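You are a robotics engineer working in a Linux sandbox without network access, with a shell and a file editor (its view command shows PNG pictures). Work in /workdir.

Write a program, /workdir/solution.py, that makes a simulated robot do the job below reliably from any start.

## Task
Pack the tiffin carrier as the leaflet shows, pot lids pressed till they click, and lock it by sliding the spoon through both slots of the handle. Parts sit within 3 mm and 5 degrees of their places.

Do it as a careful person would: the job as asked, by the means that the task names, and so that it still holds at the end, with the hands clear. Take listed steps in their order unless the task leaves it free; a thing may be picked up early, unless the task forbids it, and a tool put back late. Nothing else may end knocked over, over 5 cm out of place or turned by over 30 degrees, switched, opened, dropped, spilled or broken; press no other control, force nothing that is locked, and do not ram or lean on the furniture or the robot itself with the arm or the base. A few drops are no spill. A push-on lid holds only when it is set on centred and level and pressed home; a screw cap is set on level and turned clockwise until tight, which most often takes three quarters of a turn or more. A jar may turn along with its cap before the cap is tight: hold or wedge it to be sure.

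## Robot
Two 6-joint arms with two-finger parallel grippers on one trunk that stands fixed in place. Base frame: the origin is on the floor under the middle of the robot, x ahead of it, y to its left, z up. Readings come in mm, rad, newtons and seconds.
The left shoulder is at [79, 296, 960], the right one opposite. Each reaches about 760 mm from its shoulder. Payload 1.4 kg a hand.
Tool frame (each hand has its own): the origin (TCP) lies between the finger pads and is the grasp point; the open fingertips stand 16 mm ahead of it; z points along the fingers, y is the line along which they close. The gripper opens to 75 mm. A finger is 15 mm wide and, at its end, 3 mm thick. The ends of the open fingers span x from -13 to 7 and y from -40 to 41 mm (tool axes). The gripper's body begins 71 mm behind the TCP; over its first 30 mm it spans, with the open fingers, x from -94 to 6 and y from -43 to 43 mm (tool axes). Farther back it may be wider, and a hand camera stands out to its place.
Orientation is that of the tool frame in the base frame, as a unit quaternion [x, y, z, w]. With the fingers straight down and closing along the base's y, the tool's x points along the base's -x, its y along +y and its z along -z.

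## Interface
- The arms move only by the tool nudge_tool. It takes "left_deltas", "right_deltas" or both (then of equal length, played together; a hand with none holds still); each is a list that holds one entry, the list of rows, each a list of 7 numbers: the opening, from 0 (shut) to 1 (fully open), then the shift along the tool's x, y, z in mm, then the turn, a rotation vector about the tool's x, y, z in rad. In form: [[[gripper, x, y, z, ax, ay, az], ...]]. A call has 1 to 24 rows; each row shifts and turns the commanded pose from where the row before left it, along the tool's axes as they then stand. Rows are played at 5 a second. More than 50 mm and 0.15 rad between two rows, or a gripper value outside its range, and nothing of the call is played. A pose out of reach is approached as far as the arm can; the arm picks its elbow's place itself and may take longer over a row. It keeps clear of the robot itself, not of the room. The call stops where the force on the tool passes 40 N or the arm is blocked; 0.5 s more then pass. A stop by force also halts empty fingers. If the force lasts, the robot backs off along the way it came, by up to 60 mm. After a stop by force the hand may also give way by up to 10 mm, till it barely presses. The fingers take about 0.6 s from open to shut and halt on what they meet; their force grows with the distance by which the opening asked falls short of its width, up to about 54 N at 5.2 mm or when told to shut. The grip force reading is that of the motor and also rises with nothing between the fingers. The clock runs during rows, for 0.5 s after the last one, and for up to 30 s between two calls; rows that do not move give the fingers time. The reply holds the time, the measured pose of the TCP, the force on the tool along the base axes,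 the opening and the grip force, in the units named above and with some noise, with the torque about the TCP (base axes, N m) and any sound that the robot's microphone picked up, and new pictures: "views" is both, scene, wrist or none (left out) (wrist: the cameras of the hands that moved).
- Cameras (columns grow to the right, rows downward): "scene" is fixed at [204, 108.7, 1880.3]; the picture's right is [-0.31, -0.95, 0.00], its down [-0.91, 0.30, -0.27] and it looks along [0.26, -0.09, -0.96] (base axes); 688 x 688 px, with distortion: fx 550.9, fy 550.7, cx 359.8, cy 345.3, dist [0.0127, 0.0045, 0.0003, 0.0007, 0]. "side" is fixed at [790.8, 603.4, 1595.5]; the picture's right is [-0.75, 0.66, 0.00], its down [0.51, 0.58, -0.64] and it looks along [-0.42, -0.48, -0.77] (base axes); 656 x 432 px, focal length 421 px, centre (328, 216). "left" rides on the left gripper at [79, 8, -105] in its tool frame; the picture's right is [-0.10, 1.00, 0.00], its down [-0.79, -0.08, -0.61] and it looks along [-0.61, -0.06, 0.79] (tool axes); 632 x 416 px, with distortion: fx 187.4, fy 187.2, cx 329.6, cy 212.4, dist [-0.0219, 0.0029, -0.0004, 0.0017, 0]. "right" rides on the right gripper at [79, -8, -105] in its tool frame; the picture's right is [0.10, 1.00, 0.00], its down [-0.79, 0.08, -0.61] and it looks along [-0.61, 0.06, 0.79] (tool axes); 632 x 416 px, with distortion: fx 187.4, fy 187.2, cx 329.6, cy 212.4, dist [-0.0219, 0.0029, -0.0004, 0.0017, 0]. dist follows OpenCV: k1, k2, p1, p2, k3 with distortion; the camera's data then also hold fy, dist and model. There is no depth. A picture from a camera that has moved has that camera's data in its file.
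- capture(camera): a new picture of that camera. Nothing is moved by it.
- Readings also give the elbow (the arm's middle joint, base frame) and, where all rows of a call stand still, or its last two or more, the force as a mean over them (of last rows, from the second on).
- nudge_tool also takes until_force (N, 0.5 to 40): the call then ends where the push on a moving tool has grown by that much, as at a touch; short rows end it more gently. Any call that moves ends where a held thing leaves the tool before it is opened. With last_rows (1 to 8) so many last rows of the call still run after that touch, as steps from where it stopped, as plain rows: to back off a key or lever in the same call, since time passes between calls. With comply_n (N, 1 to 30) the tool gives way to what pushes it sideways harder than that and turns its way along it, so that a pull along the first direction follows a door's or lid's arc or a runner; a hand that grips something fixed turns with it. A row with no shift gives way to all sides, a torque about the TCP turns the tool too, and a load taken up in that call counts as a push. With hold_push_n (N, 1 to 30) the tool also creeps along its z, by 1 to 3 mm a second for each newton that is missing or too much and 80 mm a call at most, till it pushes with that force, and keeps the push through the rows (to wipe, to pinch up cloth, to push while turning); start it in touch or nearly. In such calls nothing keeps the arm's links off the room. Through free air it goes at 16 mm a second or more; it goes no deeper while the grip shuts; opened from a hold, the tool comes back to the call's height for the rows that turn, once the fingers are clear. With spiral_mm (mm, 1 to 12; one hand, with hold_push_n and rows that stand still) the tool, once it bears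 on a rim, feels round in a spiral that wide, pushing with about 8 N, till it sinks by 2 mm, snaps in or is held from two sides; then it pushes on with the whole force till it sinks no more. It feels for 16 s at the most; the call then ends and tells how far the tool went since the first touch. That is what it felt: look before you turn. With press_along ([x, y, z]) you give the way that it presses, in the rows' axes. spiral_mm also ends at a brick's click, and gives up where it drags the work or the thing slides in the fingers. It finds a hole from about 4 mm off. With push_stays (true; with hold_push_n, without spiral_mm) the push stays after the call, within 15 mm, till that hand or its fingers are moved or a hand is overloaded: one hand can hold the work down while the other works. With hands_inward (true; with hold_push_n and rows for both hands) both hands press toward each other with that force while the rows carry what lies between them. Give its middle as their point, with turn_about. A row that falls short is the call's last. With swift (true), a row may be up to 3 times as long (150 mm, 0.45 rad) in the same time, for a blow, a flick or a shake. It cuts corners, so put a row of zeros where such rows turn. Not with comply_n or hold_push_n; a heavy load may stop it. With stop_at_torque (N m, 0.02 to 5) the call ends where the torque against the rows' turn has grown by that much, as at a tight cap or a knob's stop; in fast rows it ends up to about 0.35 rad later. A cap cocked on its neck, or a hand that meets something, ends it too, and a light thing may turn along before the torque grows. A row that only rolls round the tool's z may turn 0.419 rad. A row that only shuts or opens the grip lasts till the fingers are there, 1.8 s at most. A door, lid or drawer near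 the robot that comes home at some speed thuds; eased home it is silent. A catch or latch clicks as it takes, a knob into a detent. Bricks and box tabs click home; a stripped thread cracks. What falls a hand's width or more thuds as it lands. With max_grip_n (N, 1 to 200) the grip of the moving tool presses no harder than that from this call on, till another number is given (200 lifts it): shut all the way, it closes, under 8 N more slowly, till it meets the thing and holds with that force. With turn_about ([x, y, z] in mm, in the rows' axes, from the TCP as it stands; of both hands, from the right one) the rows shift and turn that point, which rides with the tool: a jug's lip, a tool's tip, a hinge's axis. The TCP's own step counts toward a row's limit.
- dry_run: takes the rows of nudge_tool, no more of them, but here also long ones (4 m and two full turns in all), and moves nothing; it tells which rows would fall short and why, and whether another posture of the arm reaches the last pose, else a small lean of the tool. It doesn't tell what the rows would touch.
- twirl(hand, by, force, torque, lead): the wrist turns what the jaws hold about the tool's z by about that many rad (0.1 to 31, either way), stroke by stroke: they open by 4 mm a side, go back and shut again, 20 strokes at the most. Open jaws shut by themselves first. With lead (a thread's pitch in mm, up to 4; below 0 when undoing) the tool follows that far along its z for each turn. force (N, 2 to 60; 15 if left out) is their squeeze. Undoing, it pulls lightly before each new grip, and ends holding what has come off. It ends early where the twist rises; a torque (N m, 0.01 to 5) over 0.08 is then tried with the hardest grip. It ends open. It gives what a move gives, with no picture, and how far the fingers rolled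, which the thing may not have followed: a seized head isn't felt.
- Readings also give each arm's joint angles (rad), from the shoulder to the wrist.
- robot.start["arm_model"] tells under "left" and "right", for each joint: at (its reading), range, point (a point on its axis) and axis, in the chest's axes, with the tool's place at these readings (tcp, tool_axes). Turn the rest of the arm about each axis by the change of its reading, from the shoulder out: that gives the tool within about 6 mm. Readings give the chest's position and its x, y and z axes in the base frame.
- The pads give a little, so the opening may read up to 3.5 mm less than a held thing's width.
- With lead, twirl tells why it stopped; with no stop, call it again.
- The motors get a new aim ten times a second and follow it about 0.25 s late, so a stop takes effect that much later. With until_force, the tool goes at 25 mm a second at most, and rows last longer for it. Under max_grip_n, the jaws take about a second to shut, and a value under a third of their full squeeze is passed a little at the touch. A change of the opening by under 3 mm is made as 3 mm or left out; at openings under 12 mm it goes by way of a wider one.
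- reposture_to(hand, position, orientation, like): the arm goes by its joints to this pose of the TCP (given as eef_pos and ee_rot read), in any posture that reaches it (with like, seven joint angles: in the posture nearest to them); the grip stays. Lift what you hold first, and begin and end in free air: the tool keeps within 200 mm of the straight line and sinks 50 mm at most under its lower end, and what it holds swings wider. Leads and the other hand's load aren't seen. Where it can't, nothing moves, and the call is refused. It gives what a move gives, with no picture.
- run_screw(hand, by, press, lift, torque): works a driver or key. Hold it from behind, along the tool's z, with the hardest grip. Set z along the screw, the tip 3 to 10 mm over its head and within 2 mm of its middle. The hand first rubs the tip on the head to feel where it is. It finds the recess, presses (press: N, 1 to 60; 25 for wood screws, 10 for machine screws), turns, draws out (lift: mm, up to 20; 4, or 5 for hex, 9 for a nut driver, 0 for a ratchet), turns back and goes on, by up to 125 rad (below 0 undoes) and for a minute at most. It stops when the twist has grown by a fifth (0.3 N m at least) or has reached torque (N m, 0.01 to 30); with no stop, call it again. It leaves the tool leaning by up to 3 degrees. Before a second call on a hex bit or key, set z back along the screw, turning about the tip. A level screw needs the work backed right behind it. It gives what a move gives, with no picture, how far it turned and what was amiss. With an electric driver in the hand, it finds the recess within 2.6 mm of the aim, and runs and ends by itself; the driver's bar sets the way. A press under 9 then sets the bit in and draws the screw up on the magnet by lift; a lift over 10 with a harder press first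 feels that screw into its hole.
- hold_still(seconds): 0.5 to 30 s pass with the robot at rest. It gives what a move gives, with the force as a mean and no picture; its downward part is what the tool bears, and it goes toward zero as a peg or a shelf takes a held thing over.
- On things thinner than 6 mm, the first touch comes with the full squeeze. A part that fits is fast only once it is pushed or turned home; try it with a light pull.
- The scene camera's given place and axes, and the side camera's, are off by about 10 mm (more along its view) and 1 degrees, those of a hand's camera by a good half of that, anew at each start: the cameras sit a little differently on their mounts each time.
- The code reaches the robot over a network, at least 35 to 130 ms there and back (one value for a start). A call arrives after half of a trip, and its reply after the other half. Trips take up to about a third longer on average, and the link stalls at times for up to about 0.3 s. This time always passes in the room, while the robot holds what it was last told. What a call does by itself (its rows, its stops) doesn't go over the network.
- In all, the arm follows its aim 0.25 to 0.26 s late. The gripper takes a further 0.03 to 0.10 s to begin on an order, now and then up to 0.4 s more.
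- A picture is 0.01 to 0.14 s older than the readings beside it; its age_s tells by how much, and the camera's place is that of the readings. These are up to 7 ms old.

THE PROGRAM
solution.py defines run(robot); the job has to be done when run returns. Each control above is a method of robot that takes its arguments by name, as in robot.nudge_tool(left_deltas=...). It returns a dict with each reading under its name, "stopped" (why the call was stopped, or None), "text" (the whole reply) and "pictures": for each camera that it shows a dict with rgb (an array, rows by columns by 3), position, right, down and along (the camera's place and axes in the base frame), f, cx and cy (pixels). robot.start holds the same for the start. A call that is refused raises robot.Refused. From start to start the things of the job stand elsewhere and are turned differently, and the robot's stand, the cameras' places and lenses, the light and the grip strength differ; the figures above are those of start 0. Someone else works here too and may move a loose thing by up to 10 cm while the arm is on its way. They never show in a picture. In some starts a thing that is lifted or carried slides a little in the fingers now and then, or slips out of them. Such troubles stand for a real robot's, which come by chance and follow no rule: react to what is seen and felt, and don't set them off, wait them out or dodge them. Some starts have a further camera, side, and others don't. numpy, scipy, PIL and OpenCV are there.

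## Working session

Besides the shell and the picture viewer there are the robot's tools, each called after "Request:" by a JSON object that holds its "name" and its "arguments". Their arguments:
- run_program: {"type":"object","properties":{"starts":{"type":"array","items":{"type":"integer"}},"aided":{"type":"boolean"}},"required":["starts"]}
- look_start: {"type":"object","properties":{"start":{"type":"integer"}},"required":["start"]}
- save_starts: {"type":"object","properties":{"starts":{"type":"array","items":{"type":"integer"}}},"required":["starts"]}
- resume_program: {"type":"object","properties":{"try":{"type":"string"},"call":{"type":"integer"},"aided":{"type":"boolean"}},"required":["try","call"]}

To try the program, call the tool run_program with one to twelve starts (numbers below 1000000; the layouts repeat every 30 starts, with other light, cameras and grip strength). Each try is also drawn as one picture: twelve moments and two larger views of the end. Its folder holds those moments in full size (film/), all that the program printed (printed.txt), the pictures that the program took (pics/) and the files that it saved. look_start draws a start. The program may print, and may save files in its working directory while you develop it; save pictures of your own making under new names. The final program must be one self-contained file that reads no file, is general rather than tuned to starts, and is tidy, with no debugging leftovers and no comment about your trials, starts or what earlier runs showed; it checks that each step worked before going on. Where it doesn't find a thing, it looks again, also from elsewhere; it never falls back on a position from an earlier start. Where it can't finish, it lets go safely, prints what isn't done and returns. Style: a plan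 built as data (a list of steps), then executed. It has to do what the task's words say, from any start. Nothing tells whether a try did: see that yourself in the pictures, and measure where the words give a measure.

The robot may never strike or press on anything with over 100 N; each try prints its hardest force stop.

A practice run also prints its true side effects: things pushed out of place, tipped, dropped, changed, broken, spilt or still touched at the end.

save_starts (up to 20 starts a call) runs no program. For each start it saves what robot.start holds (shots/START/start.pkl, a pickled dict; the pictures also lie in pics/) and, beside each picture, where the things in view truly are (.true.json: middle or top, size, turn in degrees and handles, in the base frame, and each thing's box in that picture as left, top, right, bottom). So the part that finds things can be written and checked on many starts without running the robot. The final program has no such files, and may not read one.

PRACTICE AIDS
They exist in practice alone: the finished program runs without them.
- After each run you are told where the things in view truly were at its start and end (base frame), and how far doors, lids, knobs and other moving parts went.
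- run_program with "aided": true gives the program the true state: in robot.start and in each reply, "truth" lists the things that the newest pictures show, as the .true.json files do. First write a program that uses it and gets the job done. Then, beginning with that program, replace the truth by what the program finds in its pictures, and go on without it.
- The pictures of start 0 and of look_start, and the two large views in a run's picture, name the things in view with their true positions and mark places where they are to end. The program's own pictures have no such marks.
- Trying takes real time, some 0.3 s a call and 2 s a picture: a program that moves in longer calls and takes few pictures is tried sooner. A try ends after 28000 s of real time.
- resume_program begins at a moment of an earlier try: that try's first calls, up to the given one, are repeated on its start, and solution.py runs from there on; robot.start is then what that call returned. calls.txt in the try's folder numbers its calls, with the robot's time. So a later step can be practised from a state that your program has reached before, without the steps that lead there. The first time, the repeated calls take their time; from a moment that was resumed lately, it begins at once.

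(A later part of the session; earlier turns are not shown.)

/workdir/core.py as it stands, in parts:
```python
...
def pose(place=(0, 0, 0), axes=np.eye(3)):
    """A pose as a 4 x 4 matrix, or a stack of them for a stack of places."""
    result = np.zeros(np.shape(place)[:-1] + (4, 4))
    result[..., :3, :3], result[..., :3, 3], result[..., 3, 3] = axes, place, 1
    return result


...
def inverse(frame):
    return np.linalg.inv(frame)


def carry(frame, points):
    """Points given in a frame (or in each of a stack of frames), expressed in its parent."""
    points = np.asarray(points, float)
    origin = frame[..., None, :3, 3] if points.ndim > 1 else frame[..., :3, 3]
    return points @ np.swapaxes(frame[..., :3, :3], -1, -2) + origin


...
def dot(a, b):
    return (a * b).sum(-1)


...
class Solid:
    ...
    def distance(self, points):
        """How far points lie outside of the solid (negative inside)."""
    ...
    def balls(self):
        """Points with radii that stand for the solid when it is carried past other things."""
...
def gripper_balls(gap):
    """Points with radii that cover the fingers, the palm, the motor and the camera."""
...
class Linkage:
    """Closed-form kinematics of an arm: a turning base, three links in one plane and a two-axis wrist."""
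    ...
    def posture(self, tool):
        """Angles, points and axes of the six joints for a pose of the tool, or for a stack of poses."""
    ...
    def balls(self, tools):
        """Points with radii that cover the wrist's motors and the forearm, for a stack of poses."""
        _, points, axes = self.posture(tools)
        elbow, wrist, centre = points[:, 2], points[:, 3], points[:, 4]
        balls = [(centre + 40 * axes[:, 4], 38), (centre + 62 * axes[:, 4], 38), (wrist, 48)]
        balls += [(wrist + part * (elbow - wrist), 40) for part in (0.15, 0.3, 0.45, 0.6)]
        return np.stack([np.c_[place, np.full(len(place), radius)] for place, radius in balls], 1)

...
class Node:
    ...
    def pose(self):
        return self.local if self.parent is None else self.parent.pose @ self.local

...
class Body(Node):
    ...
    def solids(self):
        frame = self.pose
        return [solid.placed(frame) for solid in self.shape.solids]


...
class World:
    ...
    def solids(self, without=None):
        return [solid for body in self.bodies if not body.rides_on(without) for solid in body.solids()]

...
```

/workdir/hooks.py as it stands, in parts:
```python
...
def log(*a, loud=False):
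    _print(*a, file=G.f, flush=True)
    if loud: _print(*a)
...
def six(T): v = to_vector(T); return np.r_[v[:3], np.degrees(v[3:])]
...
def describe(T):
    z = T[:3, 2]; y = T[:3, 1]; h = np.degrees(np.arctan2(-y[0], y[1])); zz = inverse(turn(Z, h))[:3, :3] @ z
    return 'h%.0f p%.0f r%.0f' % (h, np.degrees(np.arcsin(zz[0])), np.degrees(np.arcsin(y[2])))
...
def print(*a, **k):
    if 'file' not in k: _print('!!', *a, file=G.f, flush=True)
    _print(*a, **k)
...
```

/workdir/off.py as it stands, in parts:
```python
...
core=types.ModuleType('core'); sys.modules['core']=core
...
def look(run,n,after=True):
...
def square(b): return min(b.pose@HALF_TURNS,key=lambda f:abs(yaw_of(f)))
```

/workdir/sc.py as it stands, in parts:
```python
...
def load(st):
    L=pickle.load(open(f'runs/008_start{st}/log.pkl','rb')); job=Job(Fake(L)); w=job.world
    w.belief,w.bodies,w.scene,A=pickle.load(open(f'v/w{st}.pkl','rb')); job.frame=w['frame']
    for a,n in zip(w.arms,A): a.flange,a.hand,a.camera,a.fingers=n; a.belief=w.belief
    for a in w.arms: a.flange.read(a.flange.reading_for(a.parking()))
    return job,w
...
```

```bash
cd /workdir && cat > lg.py <<'EOF'
# lg.py run step_from step_to [filter]: compact log view
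import sys,re
run,a,b=sys.argv[1],int(sys.argv[2]),int(sys.argv[3]); lo,hi=(int(x) for x in sys.argv[4].split('-')) if len(sys.argv)>4 else (0,9999)
on=False; c=0; name=''
for l in open(f'runs/{run}/log.txt'):
    l=l.rstrip()
    m=re.match(r'STEP (\d+) (.*) call',l)
    if m: on=a<=int(m.group(1))<=b; name=m.group(2); l=l.split(' real')[0]
    if not on: continue
    m=re.match(r'\s+c(\d+) ',l)
    if m:
        c=int(m.group(1)); l=re.sub(r' t[\d.]+ r[\d.]+','',l); l=re.sub(r"\{'max_grip_n.*",'',l); l=re.sub(r"\{'the (\w+) (\w+) leant on something, up to (\d+) N': ''",r'LEANT \2 \3',l); l=re.sub(r'/\d+','',l)
    if not lo<=c<=hi and not l.startswith(('STEP','!!',' WAY')): continue
    if l.startswith('   creep') and 'SHORT' not in l: continue
    if l.startswith('  LOOK'):
        p=l.split(' | '); l=re.sub(r' hand\[([^ ]+ [^ ]+ [^ ]+) [^\]]*\]',r' h[\1]',p[0]); 
        for q in p[1:]:
            d=[float(x) for x in q[q.index('d[')+2:-1].split()]
            if q.startswith(name) and (max(map(abs,d))>0.05) or max(map(abs,d))>0.9: l+=' | '+re.sub(r' c-?[\d.]+','',q)
    print(l.strip().replace('-0.0','0').replace('0.0','0'))
EOF
python3 lg.py 020_start5 5 7 | grep -v "^c.* [lr][0-9][0-9] " | head -120 | cut -c1-170
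```

```text
STEP 5 pot lid call 155
WAY pot lid right cost 3.9 drop 0 from [ 434.3 -269.7  759. ] pick h-0 p5 r-0 put h60 p5 r-0 grip [-2.4  0.  20.5]
c157 r1 [431.2 -269.7 835.3] lag [0.7 1.0 1.6] 0.3 F [-2 -0 1] g57.1
LOOK 37 c158 r h[-0.7 0.1 0.2] fg0.64  | pot lid 197 s0.55 d[-0.2 -0.3 0 0 0 0]
c159 r3 [431.9 -269.6 810] lag [0.2 0.1 -1.0] 0.1 F [-0 -0 1] g57.1
c160 r3 [431.0 -270.1 779.0] lag [0.9 0.3 0.3] 0.3 F [-3 -2 1] g57.1
c161 r2 [431.8 -270.1 779.2] lag [0.1 0.3 0.1] 0.2 F [1 -0 2] g45.8
c162 r4 [432.1 -270.5 832.4] lag [0.3 0.6 2.0] 0.4 F [2 0 -2] g45.8
c164 r5 [417.8 -60.3 869.9] lag [1.4 0.4 -0.2] 0.5 F [-4 -1 -1] g45.8
c165 r5 [472.6 -64.2 852.9] lag [1.4 0.3 -0.3] 0.4 F [-5 -3 -1] g45.8
LOOK 38 c166 r h[-1.0 0.8 -0.5] fg0.48  | pot lid 171 s0.46 d[0.5 -0.1 0.3 -0.2 -1.0 0]
c167 r1 [473.0 -64.8 852.1] lag [1.7 0.1 0] 0.4 F [-5 -2 -1] g45.8
c168 r2 [473.9 -65.2 836.8] lag [1.2 0.4 -0.6] 0.4 F [3 2 -0] g45.8
LOOK 39 c169 r h[0.4 0.4 0.5] fg0.45  | pot lid 157 s0.47 d[0 0 0 -0.1 0 0]
c170 r1 [473.9 -65.0 824.6] lag [1.1 0.5 0.1] 0.3 F [1 0 2] g45.8
LOOK 40 c171 r h[-0.1 0 -0.3] fg0.42  | pot lid 128 s0.52 d[0.3 0.1 -0.1 0.3 -0.5 0]
c172 r1 [473.7 -64.0 814.7] lag [1.0 -0.4 -0.5] 0.2 F [5 3 2] g45.8
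c173 r1 [474.0 -65.8 812.7] lag [0.7 1.3 -4.5] 0.2 F [3 3 10] g45.8
c174 r1 [473.9 -65.3 812.5] lag [0.8 0.8 -6.8] 0.2 F [3 2 11] g45.8
c175 r1 [474.0 -65.4 811.8] lag [0.7 0.9 -8.6] 0.1 F [-0 0 12] g45.8
c176 r1 [473.4 -65.6 810.9] lag [1.3 1.1 -10.2] 0.1 F [2 2 15] g45.8   {'heard': 'snap'}
c177 r1 [474.0 -65.1 814.1] lag [0.7 0.6 -1.9] 0.1 F [-5 -2 -0] g45.8
c178 r1 [474.3 -64.9 812.6] lag [0.5 0.4 -0.4] 0.2 F [-2 -1 -0] g49.8
c179 r3 [475.2 -65.5 842.9] lag [0.2 0.3 -0.6] 0.4 F [-4 -2 0] g49.8
LOOK 41 c180 r h[-0.1 0.5 -0.5] fg0.46  | pot lid 106 s0.50 d[-0.7 -0.1 -0.6 0 0 0]
MISFIT pot lid [1.1 0.4] [0.3 -0.7 -0.8 0.1 0.3 69.9]
FRAME [495.6 -35.2 759.3 0.1 0 -10.2] | pot [34.9 -1.4 6.9 0 -0.1 0.7] T[532 -56 784 y-159 t0] | pot lid [-15.3 -31.5 34.1 0.2 0.2 70.4]
STEP 6 pot lid call 180
WAY pot lid right cost 7.2 drop 0 from [ 433.2 -339.5  759.1] pick h-30 p35 r0 put h70 p35 r-0 grip [-5.9  0.  21.1]
c181 r4 [429.0 -60.1 869.8] lag [-0.4 0.9 1.5] 0.7 F [3 2 -0] g49.8
c182 r5 [382.0 -53.1 900.6] lag [-1.0 0.4 1.0] 0.5 F [2 2 -1] g49.8
c183 r4 [333.1 -46.7 928.8] lag [0.5 -0.1 1.6] 0.6 F [3 2 -0] g49.8
c185 r1 [428.1 -336.1 836.9] lag [-0.2 -0.6 -0.3] 0.2 F [-0 -0 1] g57.8
LOOK 42 c186 r h[0.1 0.6 0.3] fg0.53  | pot lid 204 s0.55 d[-0.1 0.1 0 0 0 0]
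c187 r2 [429.9 -335.7 808.8] lag [-1.7 -0.3 0.1] 0.3 F [-0 -0 2] g57.8
c188 r3 [427.3 -336.8 782.4] lag [-0.6 0.2 -1.9] 0.3 F [0 1 1] g57.8
c189 r1 [427.3 -335.9 780.7] lag [0 -0.4 -1.7] 0.3 F [0 -1 1] g57.8
c190 r2 [427.8 -336.4 780.4] lag [-0.5 0.1 -1.4] 0 F [-0 -0 1] g45.8
c191 r4 [427.4 -335.4 834.1] lag [0.3 -1.3 -0.2] 0.2 F [-0 -1 -0] g45.8
c193 r5 [435.5 -22.4 896.2] lag [0.1 1.7 0.4] 0.5 F [-2 -1 0] g45.8
c194 r5 [482.3 -10.6 854.1] lag [0.3 1.3 -0.1] 0.4 F [-4 -2 -1] g45.8
LOOK 43 c195 r h[-0.1 0.3 -0.2] fg0.53  | pot lid 161 s0.45 d[0.9 0 1.0 0.1 -1.4 0]
c196 r2 [481.4 -11.8 836.4] lag [1.4 2.0 0.4] 0.3 F [-4 -2 1] g45.8
c197 r1 [483.3 -10.1 837.5] lag [0.4 0.8 -0.4] 0.3 F [-2 -2 -1] g45.8
c198 r1 [482.7 -10.3 836.9] lag [0.5 0.3 -0.3] 0.4 F [2 -0 -1] g45.8
LOOK 44 c199 r h[0.2 -0.5 0.4] fg0.56  | pot lid 161 s0.37 d[0 0 -0.2 -0.2 -0.2 0] | frame 605 s0.37 d[-0.9 1.8 0 0 -0.1 0.2]
c200 r1 [481.1 -9.1 827.3] lag [1.4 0.4 -1.5] 0.5 F [0 -0 1] g45.8
c201 r1 [481.7 -9.5 825.1] lag [1.5 0.7 -0.3] 0.5 F [-3 -2 0] g45.8
LOOK 45 c202 r h[-0.1 0.1 -0.1] fg0.54  | pot lid 161 s0.35 d[-0.1 0.2 0 0.3 0.3 0]
c203 r1 [482.6 -9.5 815.8] lag [1.2 0.6 -1.4] 0.1 F [1 -0 1] g45.8
c204 r1 [482.8 -8.2 813.2] lag [1.0 -0.8 -4.8] 0.2 F [-1 -2 8] g45.8
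c205 r1 [482.9 -8.2 812.5] lag [0.9 -0.8 -6.6] 0.3 F [-2 -3 10] g45.8
c206 r1 [483.0 -7.9 812.0] lag [0.8 -1.1 -8.6] 0.7 F [-3 -3 12] g45.8
c207 r1 [483.1 -7.5 811.6] lag [0.7 -1.5 -10.7] 0.7 F [-3 -4 16] g45.8
c208 r1 [483.5 -6.9 810.7] lag [0.3 -2.1 -12.3] 1.0 F [-6 -6 19] g45.8
c209 r1 [483.1 -6.5 809.2] lag [0.7 -2.5 -13.3] 1.1 F [-4 -7 21] g45.8   {'heard': 'snap'}
c210 r1 [483.4 -7.0 813.6] lag [0.4 -2.0 -1.2] 0.8 F [1 0 1] g45.8
c211 r1 [483.9 -7.3 813.2] lag [-0.1 -1.7 -0.8] 0.5 F [-1 -0 1] g49.8
c212 r3 [484.1 -6.5 840.5] lag [0.8 -0.1 1.6] 0.4 F [-1 0 -1] g49.8
LOOK 46 c213 r h[0.7 -0.4 0.5] fg0.56  | pot lid 187 s0.38 d[-0.9 -0.9 -1.2 0.2 -0.3 0] | frame 549 s0.30 d[0.4 2.8 0 0 0.1 0.4]
MISFIT pot lid [3.4 1.1] [1.2 1.8 -2.5 1.1 -0.4 79.6]
!! pot lid: the pot lid is 3.4 mm and 1.1 degrees off its place
WAY pot lid right cost 17.2 drop 0 from [486.5   1.4 791.8] pick h-80 p4 r0 put h-79 p5 r0 grip [-2.4  0.  20.5]
c214 r5 [435.9 -5.2 880.2] lag [-0.7 -1.5 0.5] 0.4 F [4 2 -0] g49.8
c215 r4 [433.0 1.2 894.0] lag [1.0 0 0.4] 0.4 F [1 -0 -2] g49.8
c216 r5 [433.7 1.9 892.5] lag [1.3 -0.3 -1.5] 0.4 F [-3 -2 -0] g49.8
c217 r5 [436.4 3.3 887.2] lag [0.6 -0.5 -1.0] 0.6 F [-2 -2 0] g49.8
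c218 r5 [437.6 4.3 884.8] lag [0.6 -0.5 -2.0] 0.6 F [-2 -2 0] g49.8
c219 r5 [439.3 5.6 879.9] lag [0.3 -0.9 -1.2] 0.5 F [-2 -2 -1] g49.8
c220 r5 [441.5 5.6 877.1] lag [-0.7 -0.1 -1.3] 0.7 F [-4 -2 -1] g49.8
c221 r5 [440.6 6.2 873.6] lag [0.9 0.7 -1.2] 0.6 F [1 0 0] g49.8
c222 r5 [443.8 8.4 870] lag [0.1 0.3 -1.0] 0.7 F [2 0 1] g49.8
c223 r4 [485.7 4.3 867.4] lag [0.3 -0.7 -1.1] 0.5 F [-6 -3 -1] g49.8
c224 r1 [486.7 3.9 867.6] lag [-0.6 -0.3 -1.2] 0.4 F [-2 -1 0] g57.8
LOOK 47 c225 r h[0.3 -1.0 0.5] fg0.56  | pot lid 146 s0.44 d[1.3 2.3 1.2 0 0.3 0]
c226 r1 [488.6 1.5 868.3] lag [0.3 -0.1 -0.7] 0.5 F [-6 -3 -0] g57.8
LOOK 48 c227 r h[-0.3 0.4 -0.4] fg0.57  | pot lid 150 s0.51 d[0.1 0.1 -0.2 -0.1 0.4 0]
c228 r2 [488.0 1.9 842.0] lag [1.4 -0.6 -1.6] 0.4 F [-6 -2 -1] g57.8
c229 r3 [489.2 2.6 814.5] lag [1.1 -1.4 -2.4] 0.2 F [-1 -0 0] g57.8
c230 r2 [489.3 2.6 813.7] lag [1.0 -1.5 -1.6] 0.3 F [-3 -1 -0] g45.6
c231 r1 [489.1 2.7 822.2] lag [1.2 -1.3 0.5] 0.4 F [-3 -1 -2] g45.6
c232 r1 [488.6 1.9 833.3] lag [1.8 -0.6 2.1] 0.4 F [-0 -0 -1] g45.6
c233 r2 [489.6 1.8 852.2] lag [1.2 -0.2 0.9] 0.2 F [-3 -2 -1] g45.6
c234 r1 [485.1 1.6 854.6] lag [0.7 0.5 -0.3] 0.4 F [-2 -2 -1] g45.6
LOOK 49 c235 r h[-1.6 0.4 0.5] fg0.51  | pot lid 176 s0.36 d[-0.4 0 0.1 0.1 -1.9 0] | frame 483 s0.23 d[1.6 0.4 0 0 0 0.8]
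c236 r2 [485.9 2.2 837.7] lag [1.1 0 -0.6] 0.3 F [-6 -3 -0] g45.6
LOOK 50 c237 r h[1.4 -0.3 -0.2] fg0.48  | pot lid 177 s0.45 d[0 0 0 0 -0.3 0] | frame 426 s0.27 d[-0.1 -1.3 0 0.1 -0.1 -3.0]
c238 r1 [488.1 1.4 826.9] lag [1.1 0.2 -1.2] 0.8 F [2 1 -0] g45.6
LOOK 51 c239 r h[0.1 -0.5 0.6] fg0.45  | pot lid 162 s0.44 d[0.1 -0.1 0.1 -0.2 0 0] | frame 371 s0.27 d[0.1 0.6 0 -0.1 0 1.7]
c240 r1 [488.5 2.2 815.2] lag [0.3 0 -1.3] 0.2 F [-1 1 0] g45.6
c241 r1 [488.4 2.2 812.0] lag [0.4 0 -4.1] 0.2 F [3 1 7] g45.6
c242 r1 [487.8 2.6 811.5] lag [0.9 -0.4 -6.1] 0.2 F [3 1 10] g45.6
c243 r1 [487.7 3.2 811.1] lag [1.1 -1.0 -8.2] 0.6 F [-2 -1 11] g45.6
c244 r1 [487.7 3.0 810.6] lag [1.1 -0.8 -10.2] 0.5 F [-1 -2 13] g45.6
c245 r1 [487.2 3.8 809.9] lag [1.6 -1.6 -12.0] 0.7 F [1 -1 16] g45.6
c246 r1 [487.1 4.1 809.4] lag [1.7 -1.9 -14.0] 1.1 F [1 -0 19] g45.6
c247 r1 [486.8 3.4 813.4] lag [2.0 -1.2 -1.5] 0.7 F [-6 -3 -0] g45.6
c248 r1 [486.8 1.7 824.3] lag [1.3 -0.4 0.8] 0.5 F [-2 -1 -1] g45.6
LOOK 52 c249 r h[-1.4 0.7 0.1] fg0.45  | pot lid 157 s0.44 d[0 -0.1 0.4 0.1 -0.3 0] | frame 403 s0.31 d[-0.4 -0.4 0 0 0 -1.9]
c250 r1 [489.6 3.1 825.7] lag [0.5 0.8 -0.1] 0.4 F [4 2 -2] g45.6
c251 r1 [488.4 3.7 815.4] lag [1.3 0.9 -1.1] 0.4 F [2 -0 1] g45.6
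c252 r1 [488.3 4.0 812.7] lag [1.4 0.6 -4.4] 0.5 F [1 -1 6] g45.6
c253 r1 [488.3 3.8 812.5] lag [1.3 0.8 -6.7] 0.4 F [4 1 8] g45.6
c254 r1 [488.0 4.1 811.4] lag [1.6 0.5 -8.1] 0.4 F [3 -0 12] g45.6
c255 r1 [488.0 4.2 810.9] lag [1.6 0.4 -10.1] 0.4 F [3 -0 14] g45.6
c256 r1 [487.9 4.4 810.3] lag [1.7 0.2 -12.0] 0.5 F [2 -2 16] g45.6
c257 r1 [488.2 4.3 809.8] lag [1.4 0.2 -14.0] 0.6 F [2 -2 18] g45.6
c258 r1 [488.9 4.1 814.8] lag [0.7 0.5 -2.5] 0.4 F [3 1 0] g45.6
c259 r1 [488.0 1.3 825.4] lag [0.6 0.8 0.2] 0.1 F [5 4 -1] g45.6
LOOK 53 c260 r h[0.1 -0.7 0.9] fg0.48  | pot lid 148 s0.45 d[-0.1 0 0.1 0.1 -0.4 0]
c261 r1 [489.8 1.3 826.6] lag [0.1 0.5 -1.5] 0.7 F [-4 -2 -1] g45.6
c262 r1 [487.8 0.8 823.6] lag [1.4 0.8 0.6] 0.4 F [3 3 -0] g45.6
c263 r1 [489.7 1.0 825.5] lag [0.3 0.7 -0.2] 0.1 F [-3 -2 -1] g45.6
c264 r1 [488.3 2.0 816.0] lag [1.2 -0.2 -1.8] 0.2 F [-1 -2 -0] g45.6
c265 r1 [489.1 1.4 815.4] lag [0.9 -0.4 -2.5] 0.4 F [1 -1 0] g45.6
c266 r1 [488.8 2.1 811.5] lag [1.2 -1.2 -4.6] 0.5 F [4 1 8] g45.6
c267 r1 [488.8 2.1 811.3] lag [1.2 -1.2 -6.9] 0.5 F [4 1 8] g45.6
c268 r1 [488.6 1.9 810.9] lag [1.4 -1.0 -9.0] 0.8 F [2 1 12] g45.6
c269 r1 [488.4 2.8 809.8] lag [1.6 -1.8 -10.4] 0.7 F [-4 -2 12] g45.6
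c270 r1 [488.3 3.1 809.6] lag [1.7 -2.1 -12.7] 0.8 F [2 0 16] g45.6
```

```bash
cd /workdir && python3 lg.py 020_start22 5 7 | grep -v "^c.* [lr][0-9][0-9] " | awk '/WAY|!!|STEP|LEANT|SHORT|snap|MISFIT|FRAME/{print; next} /^c/{ if ($0 ~ /F \[[^ ]+ [^ ]+ ([6-9]|[12][0-9])\]/) print}' | head -60 | cut -c1-150
```

```text
STEP 5 pot lid call 107
WAY pot lid left cost 7.2 drop 0 from [ 379.4 -132.7  759.1] pick h-60 p35 r-0 put h-81 p35 r0 grip [-5.9  0.  21.1]
c131 l1 [455.6 7.9 814.6] lag [-0.7 0.3 -4.7] 0.4 F [-3 2 6] g45.8
c132 l1 [455.2 6.6 813.6] lag [-0.3 1.6 -6.3] 0.7 F [-3 3 10] g45.8
c133 l1 [455.2 6.2 812.8] lag [-0.3 2.0 -8.0] 0.8 F [-5 4 12] g45.8
c134 l1 [455.2 6.1 812.2] lag [-0.3 2.1 -9.9] 1.0 F [-5 4 14] g45.8
c135 l1 [455.9 5.2 811.6] lag [-1.0 3.0 -11.8] 1.1 F [-4 4 16] g45.8   LEANT wrist 5}
c136 l1 [456.4 5.4 810.8] lag [-1.5 2.8 -13.5] 1.2 F [-5 6 19] g45.8   LEANT wrist 5}
c137 l1 [455.9 6.0 815.7] lag [-1.0 2.1 -1.9] 0.9 F [-1 0 0] g45.8   LEANT wrist 5}
c142 l1 [456.7 5.2 813.6] lag [-1.5 1.2 -4.5] 0.5 F [-1 1 6] g45.8
c143 l1 [456.6 5.2 813.0] lag [-1.4 1.2 -6.4] 0.5 F [-4 3 10] g45.8
c144 l1 [456.5 5.0 812.6] lag [-1.3 1.4 -8.5] 0.5 F [-4 3 10] g45.8
c145 l1 [456.7 4.9 811.5] lag [-1.5 1.5 -9.9] 0.6 F [-2 5 15] g45.8
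c146 l1 [456.3 4.7 810.7] lag [-1.1 1.8 -11.6] 0.6 F [-4 6 18] g45.8   LEANT wrist 5}
c147 l1 [456.2 4.8 810.5] lag [-1.0 1.7 -13.9] 0.7 F [-5 7 20] g45.8   LEANT wrist 6}
c148 l1 [456.7 4.6 814.9] lag [-1.5 1.8 -1.8] 0.7 F [1 -0 2] g45.8   LEANT wrist 6}
c152 l1 [456.7 1.2 820.4] lag [-1.4 0.6 -5.9] 0.5 F [-1 2 7] g45.8
creep -> [-1.3 2.2 -8.6] [0.1 0.7 -0.2] SHORT
c158 l1 [457.6 3.4 820.1] lag [-1.9 -0.5 -5.7] 0.2 F [-2 1 7] g45.8
c159 l1 [458.1 3.3 817.8] lag [-2.3 0 -7.5] 0.6 F [-2 4 9] g45.8   LEANT wrist 6}
c160 l1 [458.0 2.5 819.6] lag [-1.9 0.1 -1.5] 0.3 F [-0 0 2] g45.8   LEANT wrist 5}
creep -> [-0.3 1.3 -5.4] [0.4 0.5 -0.3] SHORT
c163 l4 [456.8 6.2 823.4] lag [-3.8 -2.8 0] 1.6 F [3 1 2] g45.8   LEANT wrist 7}
c164 l1 [456.6 6.1 823.3] lag [-4.3 -4.7 0.3] 1.9 F [-2 4 4] g45.8   LEANT wrist 4}
c165 l1 [456.5 4.9 823.3] lag [-4.8 -5.6 0.4] 2.5 F [-2 5 4] g45.8   LEANT wrist 5}
c166 l1 [456.6 3.3 822.6] lag [-5.5 -5.4 1.2] 2.5 F [-2 3 2] g45.8   LEANT wrist 5}
c167 l1 [464.7 -0.2 822.3] lag [-14.2 -2.3 -9.1] 3.8 F [0 4 5] g45.8   LEANT wrist 13}
c168 l1 [466.4 -0.8 824.0] lag [-6.8 -4.8 -0.8] 2.4 F [-2 4 3] g45.8   LEANT wrist 14}
creep -> [-10.7 3.8 -11.4] [1.8 1.6 -2.2] SHORT
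!! pot lid: the pot lid does not go in
c169 l4 [455.6 4.5 828.7] lag [-5.8 -1.5 -1.8] 1.4 F [2 0 -0] g45.8   LEANT wrist 6}
WAY pot lid left cost 7.4 drop 0 from [ 385.  -138.3  759. ] pick h-50 p35 r0 put h-81 p35 r0 grip [-5.9  0.  21.1]
c208 l1 [460.6 7.0 814.1] lag [-1.2 -1.1 -5.6] 0.3 F [-1 1 7] g44.8
c209 l1 [460.3 6.1 813.6] lag [-0.9 -0.2 -7.6] 0.5 F [-1 2 10] g44.8
c210 l1 [460 5.8 812.8] lag [-0.6 0.1 -9.3] 1.0 F [-3 4 12] g44.8
c211 l1 [460.6 4.9 812.0] lag [-1.2 1.0 -11.1] 1.1 F [-4 6 16] g44.8
c212 l1 [460.2 4.9 811.3] lag [-0.8 1.0 -12.9] 1.1 F [-2 6 19] g44.8
c213 l1 [460.4 4.9 810.6] lag [-1.0 1.0 -14.7] 1.3 F [-6 7 19] g44.8   LEANT wrist 4}
c214 l1 [461.1 4.8 815.3] lag [-1.6 1.1 -2.8] 0.7 F [-0 1 2] g44.8   LEANT wrist 4}
c220 l1 [459.9 5.8 813.0] lag [-1.3 0.5 -5.7] 0.8 F [-1 2 9] g44.8
c221 l1 [459.9 5.2 812.5] lag [-1.3 1.0 -7.7] 1.0 F [-3 4 12] g44.8
c222 l1 [460.2 4.9 812.2] lag [-1.6 1.3 -9.9] 1.3 F [-0 4 15] g44.8
c223 l1 [460.4 4.6 811.3] lag [-1.7 1.6 -11.6] 1.5 F [-2 6 16] g44.8
c224 l1 [460.4 4.8 810.7] lag [-1.7 1.4 -13.5] 1.5 F [-3 7 20] g44.8
c231 l1 [460.8 2.6 817.3] lag [-1.4 2.9 -7.2] 1.5 F [-1 2 8] g44.8
c233 l1 [460.7 1.3 817.3] lag [-1.5 -0.2 -5.4] 0.5 F [-0 2 10] g44.8
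c234 l1 [460.6 1.2 816.8] lag [-1.4 -0.1 -7.4] 0.7 F [-0 3 11] g44.8
c235 l1 [461.0 0.9 815.8] lag [-1.8 0.2 -8.9] 0.9 F [-2 4 13] g44.8
c236 l1 [460.7 0.9 815.0] lag [-1.5 0.2 -10.6] 1.0 F [-4 6 14] g44.8
c237 l1 [461.4 0.7 814.1] lag [-2.2 0.4 -12.2] 1.1 F [-5 6 17] g44.8   LEANT wrist 4}
c238 l1 [461.1 0.3 813.4] lag [-1.9 0.8 -14.1] 1.3 F [-3 8 20] g44.8   LEANT wrist 4}
c239 l1 [461.6 0.1 818.1] lag [-2.4 1.0 -2.2] 0.9 F [0 1 1] g44.8   LEANT wrist 4}
c244 l1 [467.1 -12.4 833.0] lag [-5.4 22.4 -7.5] 6.3 F [-1 -3 7] g44.8
c245 l1 [466.6 -11.5 831.8] lag [-7.4 29.2 -8.2] 8.3 F [-0 -6 9] g44.8
c246 l1 [467.4 -2.4 831.0] lag [-10.1 27.1 -8.0] 7.6 F [-3 -2 6] g44.8
creep -> [-3.6 1.0 -0.7] [0.7 0.1 -0.2] SHORT
c247 l1 [466.1 -1.2 826.8] lag [-11.4 26.5 -15.3] 7.8 F [1 -2 20] g44.4
c248 l1 [467.0 -0.7 828.4] lag [-9.9 26.4 -9.4] 7.4 F [-2 -2 12] g44.4
creep -> [-3.3 -0.7 -9.1] [0.8 0.2 0.6] SHORT
c256 l4 [459.6 -7.5 832.1] lag [-7.8 13.7 -6.9] 4.6 F [-3 0 6] g44.4
```

```bash
cd /workdir && cat off.py; ls runs | tr '\n' ' ' | cut -c1-900; ls runs/017* | head -20; sed -n 1,60p explib.py | cut -c1-220
```

```text
# offline access to the dumps: from off import *
import sys,types,glob,io
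core=types.ModuleType('core'); sys.modules['core']=core
exec(open('/workdir/core.py').read()+open('/workdir/hooks.py').read().replace("\nwrap(","\n0 and wrap("),core.__dict__)
from core import *
def grid(ims,cols):
    h=max(i.shape[0] for i in ims);w=max(i.shape[1] for i in ims); M=np.zeros((h*-(-len(ims)//cols),w*cols,3),np.uint8)
    for k,i in enumerate(ims): M[k//cols*h:k//cols*h+i.shape[0],k%cols*w:k%cols*w+i.shape[1]]=i
    return M
def save(im,n='v/m0.png'): cv2.imwrite(n,im[...,::-1])
def rdir(run): return sorted(glob.glob(f'/workdir/runs/{run}*'))[0]
def look(run,n,after=True):
    "world, arm, picture (with rgb), truth of look n"
    d=rdir(run); z,data,truth=pickle.load(open(f'{d}/L{n:03d}.pkl','rb')); w,arm=pickle.loads(zlib.decompress(z))
    p=Picture(data); p.rgb=np.asarray(data['rgb'])[...,:3]; p.pose=(arm.camera if arm else w.scene).pose; p.block_out(arm.hulls() if arm else [])
    if after:
        C,B,A=pickle.load(open(f'{d}/P{n:03d}.pkl','rb'))
        if arm: arm.hand.local=inverse(arm.flange.pose)@A[0]; arm.camera.local=inverse(A[0])@C; arm.fingers.shape=gripper_shape(arm.gap,arm.sign)
        p.pose=C
        for b,(_,T,b.seen,b.support) in zip(w.bodies,B): b.parent=None; b.local=T
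    return w,arm,p,truth
def overlay(w,arm,p,s=2,box=None,dots=True,label=''):
    x0,y0,x1,y1=box or (0,0,p.width,p.height)
    im=cv2.resize(np.ascontiguousarray(p.rgb[y0:y1,x0:x1]),None,fx=s,fy=s,interpolation=cv2.INTER_CUBIC)
    if dots:
        class C: pose=p.pose
        S=Sighting(w.belief,p,C,w.bodies,arm and arm.fingers); S.pick_edges()
        for b,(P,_) in S.edges.items():
            for u in (p.project(carry(b.pose,P))-[x0,y0]+.5)*s-.5: cv2.circle(im,(int(u[0]*16),int(u[1]*16)),10 if s<3 else 14,(0,255,0),-1,cv2.LINE_AA,4)
    if arm: im=np.ascontiguousarray(im[::-1,::-1])
    cv2.putText(im,str(label),(3,14),0,.5,(255,255,0)); return im
def state(run,k): return pickle.loads(zlib.decompress(open(f'{rdir(run)}/S{k:02d}.bin','rb').read()))[0]
def ortho(p,T,O,U,V,ru,rv,s=4,label=''):
    u,vv=np.meshgrid(np.arange(ru[0],ru[1],1/s),np.arange(rv[1],rv[0],-1/s))
    P=carry(T,(np.array(O,float)+u[...,None]*U+vv[...,None]*V).reshape(-1,3)).reshape(u.shape+(3,))
    im=cv2.remap(p.rgb,p.project(P).astype(np.float32),None,cv2.INTER_CUBIC); st=10
    for a in range(-(-ru[0]//st)*st,ru[1],st):
        x=int(round((a-ru[0])*s))
        if a%20==0 or s>4: cv2.putText(im,str(a),(x+2,10),0,.33,(0,255,255))
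        for b in range(-(-rv[0]//st)*st,rv[1],st):
            y=int(round((rv[1]-b)*s)); im[max(y-1,0):y+1,max(x-1,0):x+1]=(0,255,0)
    for b in range(-(-rv[0]//st)*st,rv[1],st): cv2.putText(im,str(b),(0,int((rv[1]-b)*s)-2),0,.33,(0,255,255))
    cv2.putText(im,str(label),(25,25),0,.4,(255,255,0)); return im
def square(b): return min(b.pose@HALF_TURNS,key=lambda f:abs(yaw_of(f)))
003_start3 004_start0 005_start2 006_start2 007_start2 008_start0 008_start1 008_start13 008_start16 008_start18 008_start22 008_start25 008_start29 008_start3 008_start4 008_start5 008_start8 009_start2 010_start2 011_start5 012_start5 013_start2 013_start5 014_start2 015_start2 016_start2 017_start2 018_start0 018_start13 018_start2 018_start5 018_start7 018_start9 019_start0 020_start0 020_start1 020_start13 020_start14 020_start18 020_start2 020_start22 020_start3 020_start4 020_start5 020_start7 020_start9 
L021.pkl
L022.pkl
L023.pkl
L024.pkl
L025.pkl
L026.pkl
L027.pkl
L028.pkl
L029.pkl
L030.pkl
L031.pkl
L032.pkl
L033.pkl
L034.pkl
L035.pkl
L036.pkl
L037.pkl
L038.pkl
L039.pkl
L040.pkl
import pickle
DOWN=np.diag([-1.,1.,-1.])
def ori(yaw=0,pitch=0,roll=0):
    # degrees. yaw about base z; pitch>0: fingers point forward at yaw 0
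    return Rot.from_euler('z',yaw,degrees=True).as_matrix()@Rot.from_euler('y',-pitch,degrees=True).as_matrix()@Rot.from_euler('x',roll,degrees=True).as_matrix()@DOWN
class X:
    def __init__(s,robot):
        s.r=robot; s.last=robot.start; s.log=[]; s.cmd={}; s.g={}; s.K={}; s.q={}
        for h in('left','right'):
            s.K[h]=Kin(robot.start['arm_model'][h],np.array([0,0,960.]))
            s.cmd[h]=s.pose(h); s.g[h]=1.0; s.q[h]=s.K[h].at.copy()
        s.log.append(('start',None,robot.start,dict(s.cmd),dict(s.q)))
    def pose(s,h):
        return np.array(s.last[h+'_eef_pos'],float),Rot.from_quat(s.last[h+'_ee_rot']).as_matrix()
    def sync(s,h):
        s.cmd[h]=s.pose(h); s.q[h]=s.K[h].ik(*s.cmd[h],s.q[h])[0]
    def rows(s,h,p,R,g,step=40,rs=0.13):
        p0,R0=s.cmd[h]; p=np.array(p,float)
        rv=Rot.from_matrix(R0.T@R).as_rotvec()
        n=int(max(1,np.ceil(np.linalg.norm(p-p0)/step),np.ceil(np.linalg.norm(rv)/rs)))
        rows=[];Rc=R0;q=s.q[h]
        for i in range(n):
            rows.append([g,*(Rc.T@(p-p0)/n),*(rv/n)]); Rc=Rc@Rot.from_rotvec(rv/n).as_matrix()
            q,m,_=s.K[h].ik(p0+(p-p0)*(i+1)/n,Rc,q)
            if m<0.01: return None,None
        return [[float(v) for v in r] for r in rows],q
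    def go(s,h,p=None,R=None,g=None,views=None,tag='',step=40,still=0,**kw):
        if g is not None: s.g[h]=g
        if p is None: p=s.cmd[h][0]
        if R is None: R=s.cmd[h][1]
        rows,q=s.rows(h,p,R,s.g[h],step)
        if rows is None: print('UNREACHABLE',tag,h,p); return
        rows=rows+[[s.g[h],0,0,0,0,0,0]]*still
        while rows:
            a={h+'_deltas':[rows[:24]]}; rows=rows[24:]
            if views and not rows: a['views']=views
            s.last=s.r.nudge_tool(**a,**kw)
        s.cmd[h]=(np.array(p,float),R); s.q[h]=q
        pm,Rm=s.pose(h)
        print(len(s.log),tag,h,'t',s.last['time_s'],'cmd',np.round(p,1),'err',np.round(pm-p,1),'rot',np.round(np.degrees(Rot.from_matrix(Rm@R.T).as_rotvec()),1),'F',s.last[h+'_wrist_force'],'gap',s.last[h+'_finger_gap'],
        s.log.append((tag,h,s.last,dict(s.cmd),dict(s.q)))
        if s.last['stopped']: s.sync(h)
        return s.last
    def cap(s,c,tag=''):
        r=s.r.capture(camera=c); s.log.append((tag,None,r,dict(s.cmd),dict(s.q))); return r
    def save(s): pickle.dump(s.log,open('log.pkl','wb'))
```

```bash
cd /workdir && export OMP_NUM_THREADS=1 && grep -n "LOOK" runs/020_start22/log.txt | awk '{print $3,$4}' | sed -n 22,32p | tr '\n' ' '; cat > t.py <<'EOF'
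from off import *
print=core._print
np.set_printoptions(precision=1,suppress=True,linewidth=200)
def rep(run,n,place=None):
    w,arm,p,truth=look(run,n); T=arm.pose.copy()
    if place is not None: T[:3,3]=place
    F=square(w['frame']); own=gripper_balls(arm.gap); wr=arm.linkage.balls(T[None])[0]
    sol=w['frame'].solids()
    P=np.r_[carry(T,own[:,:3]),wr[:,:3]]; R=np.r_[own[:,3],wr[:,3]]
    d=np.min([s.distance(P) for s in sol],0)-R
    print(run,n,core.describe(T),'tcp',T[:3,3],'frame',core.six(F))
    for k in np.argsort(d)[:3]: print('  ball',k-len(own),'tool',carry(inverse(T),P[k]),'r',R[k],'d %.1f'%d[k])
    print('  wrist balls d',d[len(own):]); 
    for z in 211,190,170: print('  strap',z,[carry(inverse(T),carry(F,np.array([x,69.,z]))) for x in (-10,10)])
    a,pts,ax=arm.linkage.posture(T); print('  joints',np.degrees(a),'pts',[carry(inverse(T),q) for q in pts[2:5]],'bend',T[:3,:3].T@ax[4])
rep('020_start22',27,(455.9,5.2,811.6)); rep('020_start3',58,(554.9,4.6,822.9))
EOF
python3 t.py; grep -B1 leant runs/020_start13/log.txt | cut -c1-200
```

```text
22 c91 23 c98 24 c101 25 c103 26 c107 27 c114 28 c122 29 c125 30 c129 31 c139 32 c150 020_start22 27 h-60 p35 r0 tcp [455.9   5.2 811.6] frame [473.5  32.  758.8  -0.1   0.2  -0.3]
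  ball -58 tool [-83.   -8.3 -75. ] r 14.0 d 0.9
  ball -59 tool [-83. -25. -75.] r 14.0 d 2.3
  ball -57 tool [-83.    8.3 -75. ] r 14.0 d 9.4
  wrist balls d [ 29.8  34.9  53.2  92.3 126.1 161.2 197.1]
  strap 211 [array([ -27.1,   57. , -174.3]), array([ -35.3,   74.2, -168.2])]
  strap 190 [array([ -14.9,   56.8, -157.2]), array([ -23.1,   74. , -151.1])]
  strap 170 [array([  -3.3,   56.5, -140.9]), array([ -11.5,   73.8, -134.8])]
  joints [-33.7 -51.8  83.5  25.6 -14.5  22. ] pts [array([  28.7, -110.9, -458.1]), array([ -50.9,  -17.2, -237.9]), array([ -44. ,   -0. , -166.3])] bend [-0.9  0.4 -0. ]
020_start3 58 h-70 p43 r-1 tcp [554.9   4.6 822.9] frame [569.1  33.6 758.8  -0.1   0.1  -1.1]
  ball 0 tool [ -76.4   23.5 -166.3] r 38.0 d 6.8
  ball -14 tool [ -44.    0. -160.] r 30.0 d 9.0
  ball -84 tool [-91.2 -26.2 -56. ] r 4.0 d 9.9
  wrist balls d [  6.8  20.2  48.9  89.1 123.6 159.3 195.7]
  strap 211 [array([ -32.9,   37.5, -169.7]), array([ -38.3,   56.2, -164.9])]
  strap 190 [array([ -18.7,   37.7, -154.2]), array([ -24.1,   56.4, -149.4])]
  strap 170 [array([  -5.2,   37.9, -139.5]), array([ -10.6,   56.6, -134.7])]
  joints [-25.1 -34.9  51.8  40.3 -28.9  36. ] pts [array([  12.2, -200.1, -399.5]), array([ -65. ,  -28.9, -231.1]), array([ -44. ,   -0. , -166.3])] bend [-0.8  0.6  0. ]
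   c400 r1 t623.6 r3.0 [544.6 -36.9 809.0] lag [-4.1 -2.2 -15.4] 1.2 F [-6 -6 20] g45.8/54    
   c401 r1 t624.6 r3.9 [545.4 -37.8 807.6] lag [-4.9 -1.3 -16.5] 1.1 F [-7 -6 20] g45.8/54   {'the right wrist leant on something, up to 7 N': '', 'heard': 'snap'} 
   c402 r1 t625.5 r2.9 [544.7 -38.2 812.3] lag [-4.2 -0.8 -4.7] 0.7 F [-0 0 3] g45.8/54   {'the right wrist leant on something, up to 5 N': ''} 
```

```bash
cd /workdir && export OMP_NUM_THREADS=1 && grep  "LOOK" runs/020_start13/log.txt | awk '{print $2,$3}' | awk '{c=substr($2,2)+0; if (c>390&&c<410) print}' | tr '\n' ' '; sed -i '$d' t.py; cat >> t.py <<'EOF'
rep('020_start22',30,(455.9,5.2,811.6));rep('020_start22',32,(456.8,6.2,823.4))
import re
n=[int(l.split()[1]) for l in open('runs/020_start13/log.txt') if l.startswith('  LOOK') and int(l.split()[2][1:])<401][-1]
rep('020_start13',n,(545.4,-37.8,807.6))
EOF
python3 t.py; python3 - <<'EOF'
import pickle
s=pickle.load(open('/workdir/shots/0/start.pkl','rb')); print(s.keys()); print(s['arm_model']['left'])
EOF
```

```text
81 c405 82 c408 020_start22 30 h-80 p37 r-1 tcp [455.9   5.2 811.6] frame [473.7  32.1 758.8  -0.2   0.2  -0.2]
  ball -13 tool [ -44.    0. -180.] r 30.0 d 2.3
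  ball -83 tool [-91.2  26.9 -56. ] r 4.0 d 3.6
  ball -85 tool [-89.8  27.2 -56. ] r 4.33481318862188 d 4.4
  wrist balls d [ 13.7  27.7  35.5  74.4 108.3 143.7 179.9]
  strap 211 [array([ -21.5,   23.4, -182.6]), array([ -24.4,   43.1, -180.6])]
  strap 190 [array([  -8.8,   23.5, -165.9]), array([ -11.7,   43.2, -163.9])]
  strap 170 [array([   3.2,   23.6, -150. ]), array([   0.4,   43.3, -148. ])]
  joints [-30.7 -48.4  77.   35.4 -27.8  42.8] pts [array([ -25.2, -194.9, -413.7]), array([ -67.4,  -25.3, -231.8]), array([ -44. ,   -0. , -166.3])] bend [-0.7  0.7  0. ]
020_start22 32 h-81 p37 r-0 tcp [456.8   6.2 823.4] frame [475.7  28.5 758.8  -0.1   0.1  -1.9]
  ball -14 tool [ -44.   -0. -160.] r 30.0 d 7.1
  ball -13 tool [ -44.    0. -180.] r 30.0 d 7.6
  ball -83 tool [-91.2  26.9 -56. ] r 4.0 d 8.4
  wrist balls d [ 14.7  28.7  46.3  85.  118.5 153.7 189.7]
  strap 211 [array([ -18.4,   25.6, -170.4]), array([ -21.6,   45.2, -168.1])]
  strap 190 [array([  -5.7,   25.7, -153.7]), array([  -8.8,   45.3, -151.4])]
  strap 170 [array([   6.5,   25.8, -137.8]), array([   3.3,   45.4, -135.5])]
  joints [-30.5 -49.6  76.1  37.5 -28.   43.4] pts [array([ -20.7, -199. , -408.2]), array([ -67.8,  -25.2, -231.6]), array([ -44. ,   -0. , -166.3])] bend [-0.7  0.7 -0. ]
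020_start13 80 h65 p35 r0 tcp [545.4 -37.8 807.6] frame [554.6 -66.5 759.1  -0.   -0.  -16.1]
  ball -84 tool [-91.2 -26.9 -56. ] r 4.0 d 1.3
  ball -86 tool [-89.8 -27.2 -56. ] r 4.33481318862188 d 2.0
  ball -57 tool [-83.    7.2 -75. ] r 14.0 d 3.6
  wrist balls d [ 22.6  33.1  30.6  64.   95.  128.9 164.1]
  strap 211 [array([-129. ,    0.4, -108.3]), array([-131.5,  -19.4, -106.7])]
  strap 190 [array([-117.1,    0.3,  -91. ]), array([-119.5,  -19.5,  -89.4])]
  strap 170 [array([-105.7,    0.2,  -74.6]), array([-108.2,  -19.6,  -73. ])]
  joints [ 24.3 -36.   54.5  44.1  22.1 -35.6] pts [array([  42.8,  180.4, -402.6]), array([ -60.3,   22.7, -234.9]), array([ -44. ,    0. , -166.3])] bend [-0.8 -0.6  0. ]
dict_keys(['stopped', 'text', 'time_s', 'left_eef_pos', 'left_ee_rot', 'left_wrist_force', 'left_ft_torque', 'left_finger_gap', 'left_finger_force', 'left_joint angles', 'left_elbow', 'right_eef_pos', 'right_ee_rot', 'right_wrist_force', 'right_ft_torque', 'right_finger_gap', 'right_finger_force', 'right_joint angles', 'right_elbow', 'chest position', 'chest axes', 'pictures', 'arm_model'])
{'at': [0.22323, 0.15499, 0.0, 1.55526, 1.43065, 1.56539, 0.22026], 'range': [[-2.58309, 3.01942], [-1.53589, 2.05949], [0.0, 0.0], [0.03491, 3.05433], [-1.53589, 1.53589], [0.03491, 3.10669], [-2.05949, 2.05949]], 'point': [[60.0, 300.0, -40.9], [79.5, 295.5, 0.0], [79.5, 295.5, 0.0], [119.2, 286.5, 260.8], [364.0, 231.0, 286.2], [402.5, 222.3, 212.2], [364.0, 230.8, 176.9]], 'axis': [[0.0, 0.0, -1.0], [0.2213, 0.9752, 0.0], [0.0, 0.0, 0.0], [0.2213, 0.9752, 0.0], [0.2213, 0.9752, 0.0], [0.9752, -0.2213, 0.0008], [0.0004, 0.0054, 1.0]], 'slides': [False, False, False, False, False, False, False], 'tcp': [320.0, 230.2, 45.9], 'tool_axes': [[-1.0, 0.003, 0.0004], [0.003, 1.0, -0.0054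], [-0.0004, -0.0054, -1.0]]}
```

```bash
cd /workdir && export OMP_NUM_THREADS=1 && cat > t.py <<'EOF'
from off import *
print=core._print
np.set_printoptions(precision=2,suppress=True,linewidth=200)
D=[];Tq=[];R=[]
for f in sorted(glob.glob('runs/0*/log.pkl')):
    try: L=pickle.load(open(f,'rb'))
    except Exception as e: print(f,e); continue
    st=L[0][2]; lk={h:Linkage(st['arm_model'][h],np.array(st['chest position'])) for h in('left','right')}; n=0
    for tag,h,r,cmd,q in L:
        if r.get('stopped'): break
        if h is None: continue
        C=pose(*cmd[h]); M=pose(r[h+'_eef_pos'],Rotation.from_quat(r[h+'_ee_rot']).as_matrix())
        a0,p,ax=lk[h].posture(M); a1,_,_=lk[h].posture(C)
        F=np.array(r[h+'_wrist_force']);T=np.array(r[h+'_ft_torque'])
        tau=dot(ax,T+np.cross((M[:3,3]-p)/1000,F))
        if abs(a1-a0).max()<0.2: D.append(a1-a0);Tq.append(tau);R.append(np.linalg.norm(F));n+=1
    print(f,n,end='; ')
D=np.array(D);Tq=np.array(Tq);R=np.array(R); print(len(D),(R>8).sum())
for j in range(6):
    k=np.polyfit(D[:,j],Tq[:,j],1); print(j,k,'corr %.2f'%np.corrcoef(D[:,j],Tq[:,j])[0,1],'sd dq(deg) %.2f'%np.degrees(D[:,j].std()),'tau sd %.2f res %.2f'%(Tq[:,j].std(),(Tq[:,j]-np.polyval(k,D[:,j])).std()))
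for i in np.flatnonzero(R>8)[:14]: print(np.degrees(D[i]),Tq[i],-Tq[i]/D[i])
EOF
python3 t.py
```

```text
Traceback (most recent call last):
  File "/workdir/t.py", line 8, in <module>
    st=L[0][2]; lk={h:Linkage(st['arm_model'][h],np.array(st['chest position'])) for h in('left','right')}; n=0
                              ~~^^^^^^^^^^^^^
KeyError: 'arm_model'
```

```bash
cd /workdir && export OMP_NUM_THREADS=1 && sed -i "s|st=L\[0\]\[2\];|st=pickle.load(open('shots/0/start.pkl','rb'));|" t.py && python3 t.py
```

```text
Traceback (most recent call last):
  File "/workdir/t.py", line 9, in <module>
    for tag,h,r,cmd,q in L:
        ^^^^^^^^^^^^^
ValueError: not enough values to unpack (expected 5, got 3)
```

```bash
cd /workdir && export OMP_NUM_THREADS=1 && sed -i "s|    for tag,h,r,cmd,q in L:|    for tag,h,r,cmd,q in [e for e in L if len(e)==5]:|" t.py && python3 t.py
```

```text
runs/004_start0/log.pkl 0; runs/005_start2/log.pkl 74; runs/006_start2/log.pkl 17; runs/007_start2/log.pkl 22; runs/008_start0/log.pkl 8; runs/008_start1/log.pkl 8; runs/008_start13/log.pkl 8; runs/008_start16/log.pkl 8; runs/008_start18/log.pkl 8; runs/008_start22/log.pkl 8; runs/008_start25/log.pkl 8; runs/008_start29/log.pkl 8; runs/008_start3/log.pkl 8; runs/008_start4/log.pkl 8; runs/008_start5/log.pkl 8; runs/008_start8/log.pkl 8; runs/009_start2/log.pkl 21; runs/010_start2/log.pkl 15; 245 0
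0 [-4.52  0.01] corr -0.07 sd dq(deg) 0.19 tau sd 0.23 res 0.22
1 [1.98 0.04] corr 0.02 sd dq(deg) 0.29 tau sd 0.51 res 0.51
2 [-19.99   0.15] corr -0.20 sd dq(deg) 0.44 tau sd 0.75 res 0.73
3 [-12.58   0.19] corr -0.20 sd dq(deg) 0.43 tau sd 0.48 res 0.47
4 [-4.92  0.01] corr -0.18 sd dq(deg) 0.20 tau sd 0.10 res 0.09
5 [-3.01 -0.  ] corr -0.27 sd dq(deg) 0.26 tau sd 0.05 res 0.05
```

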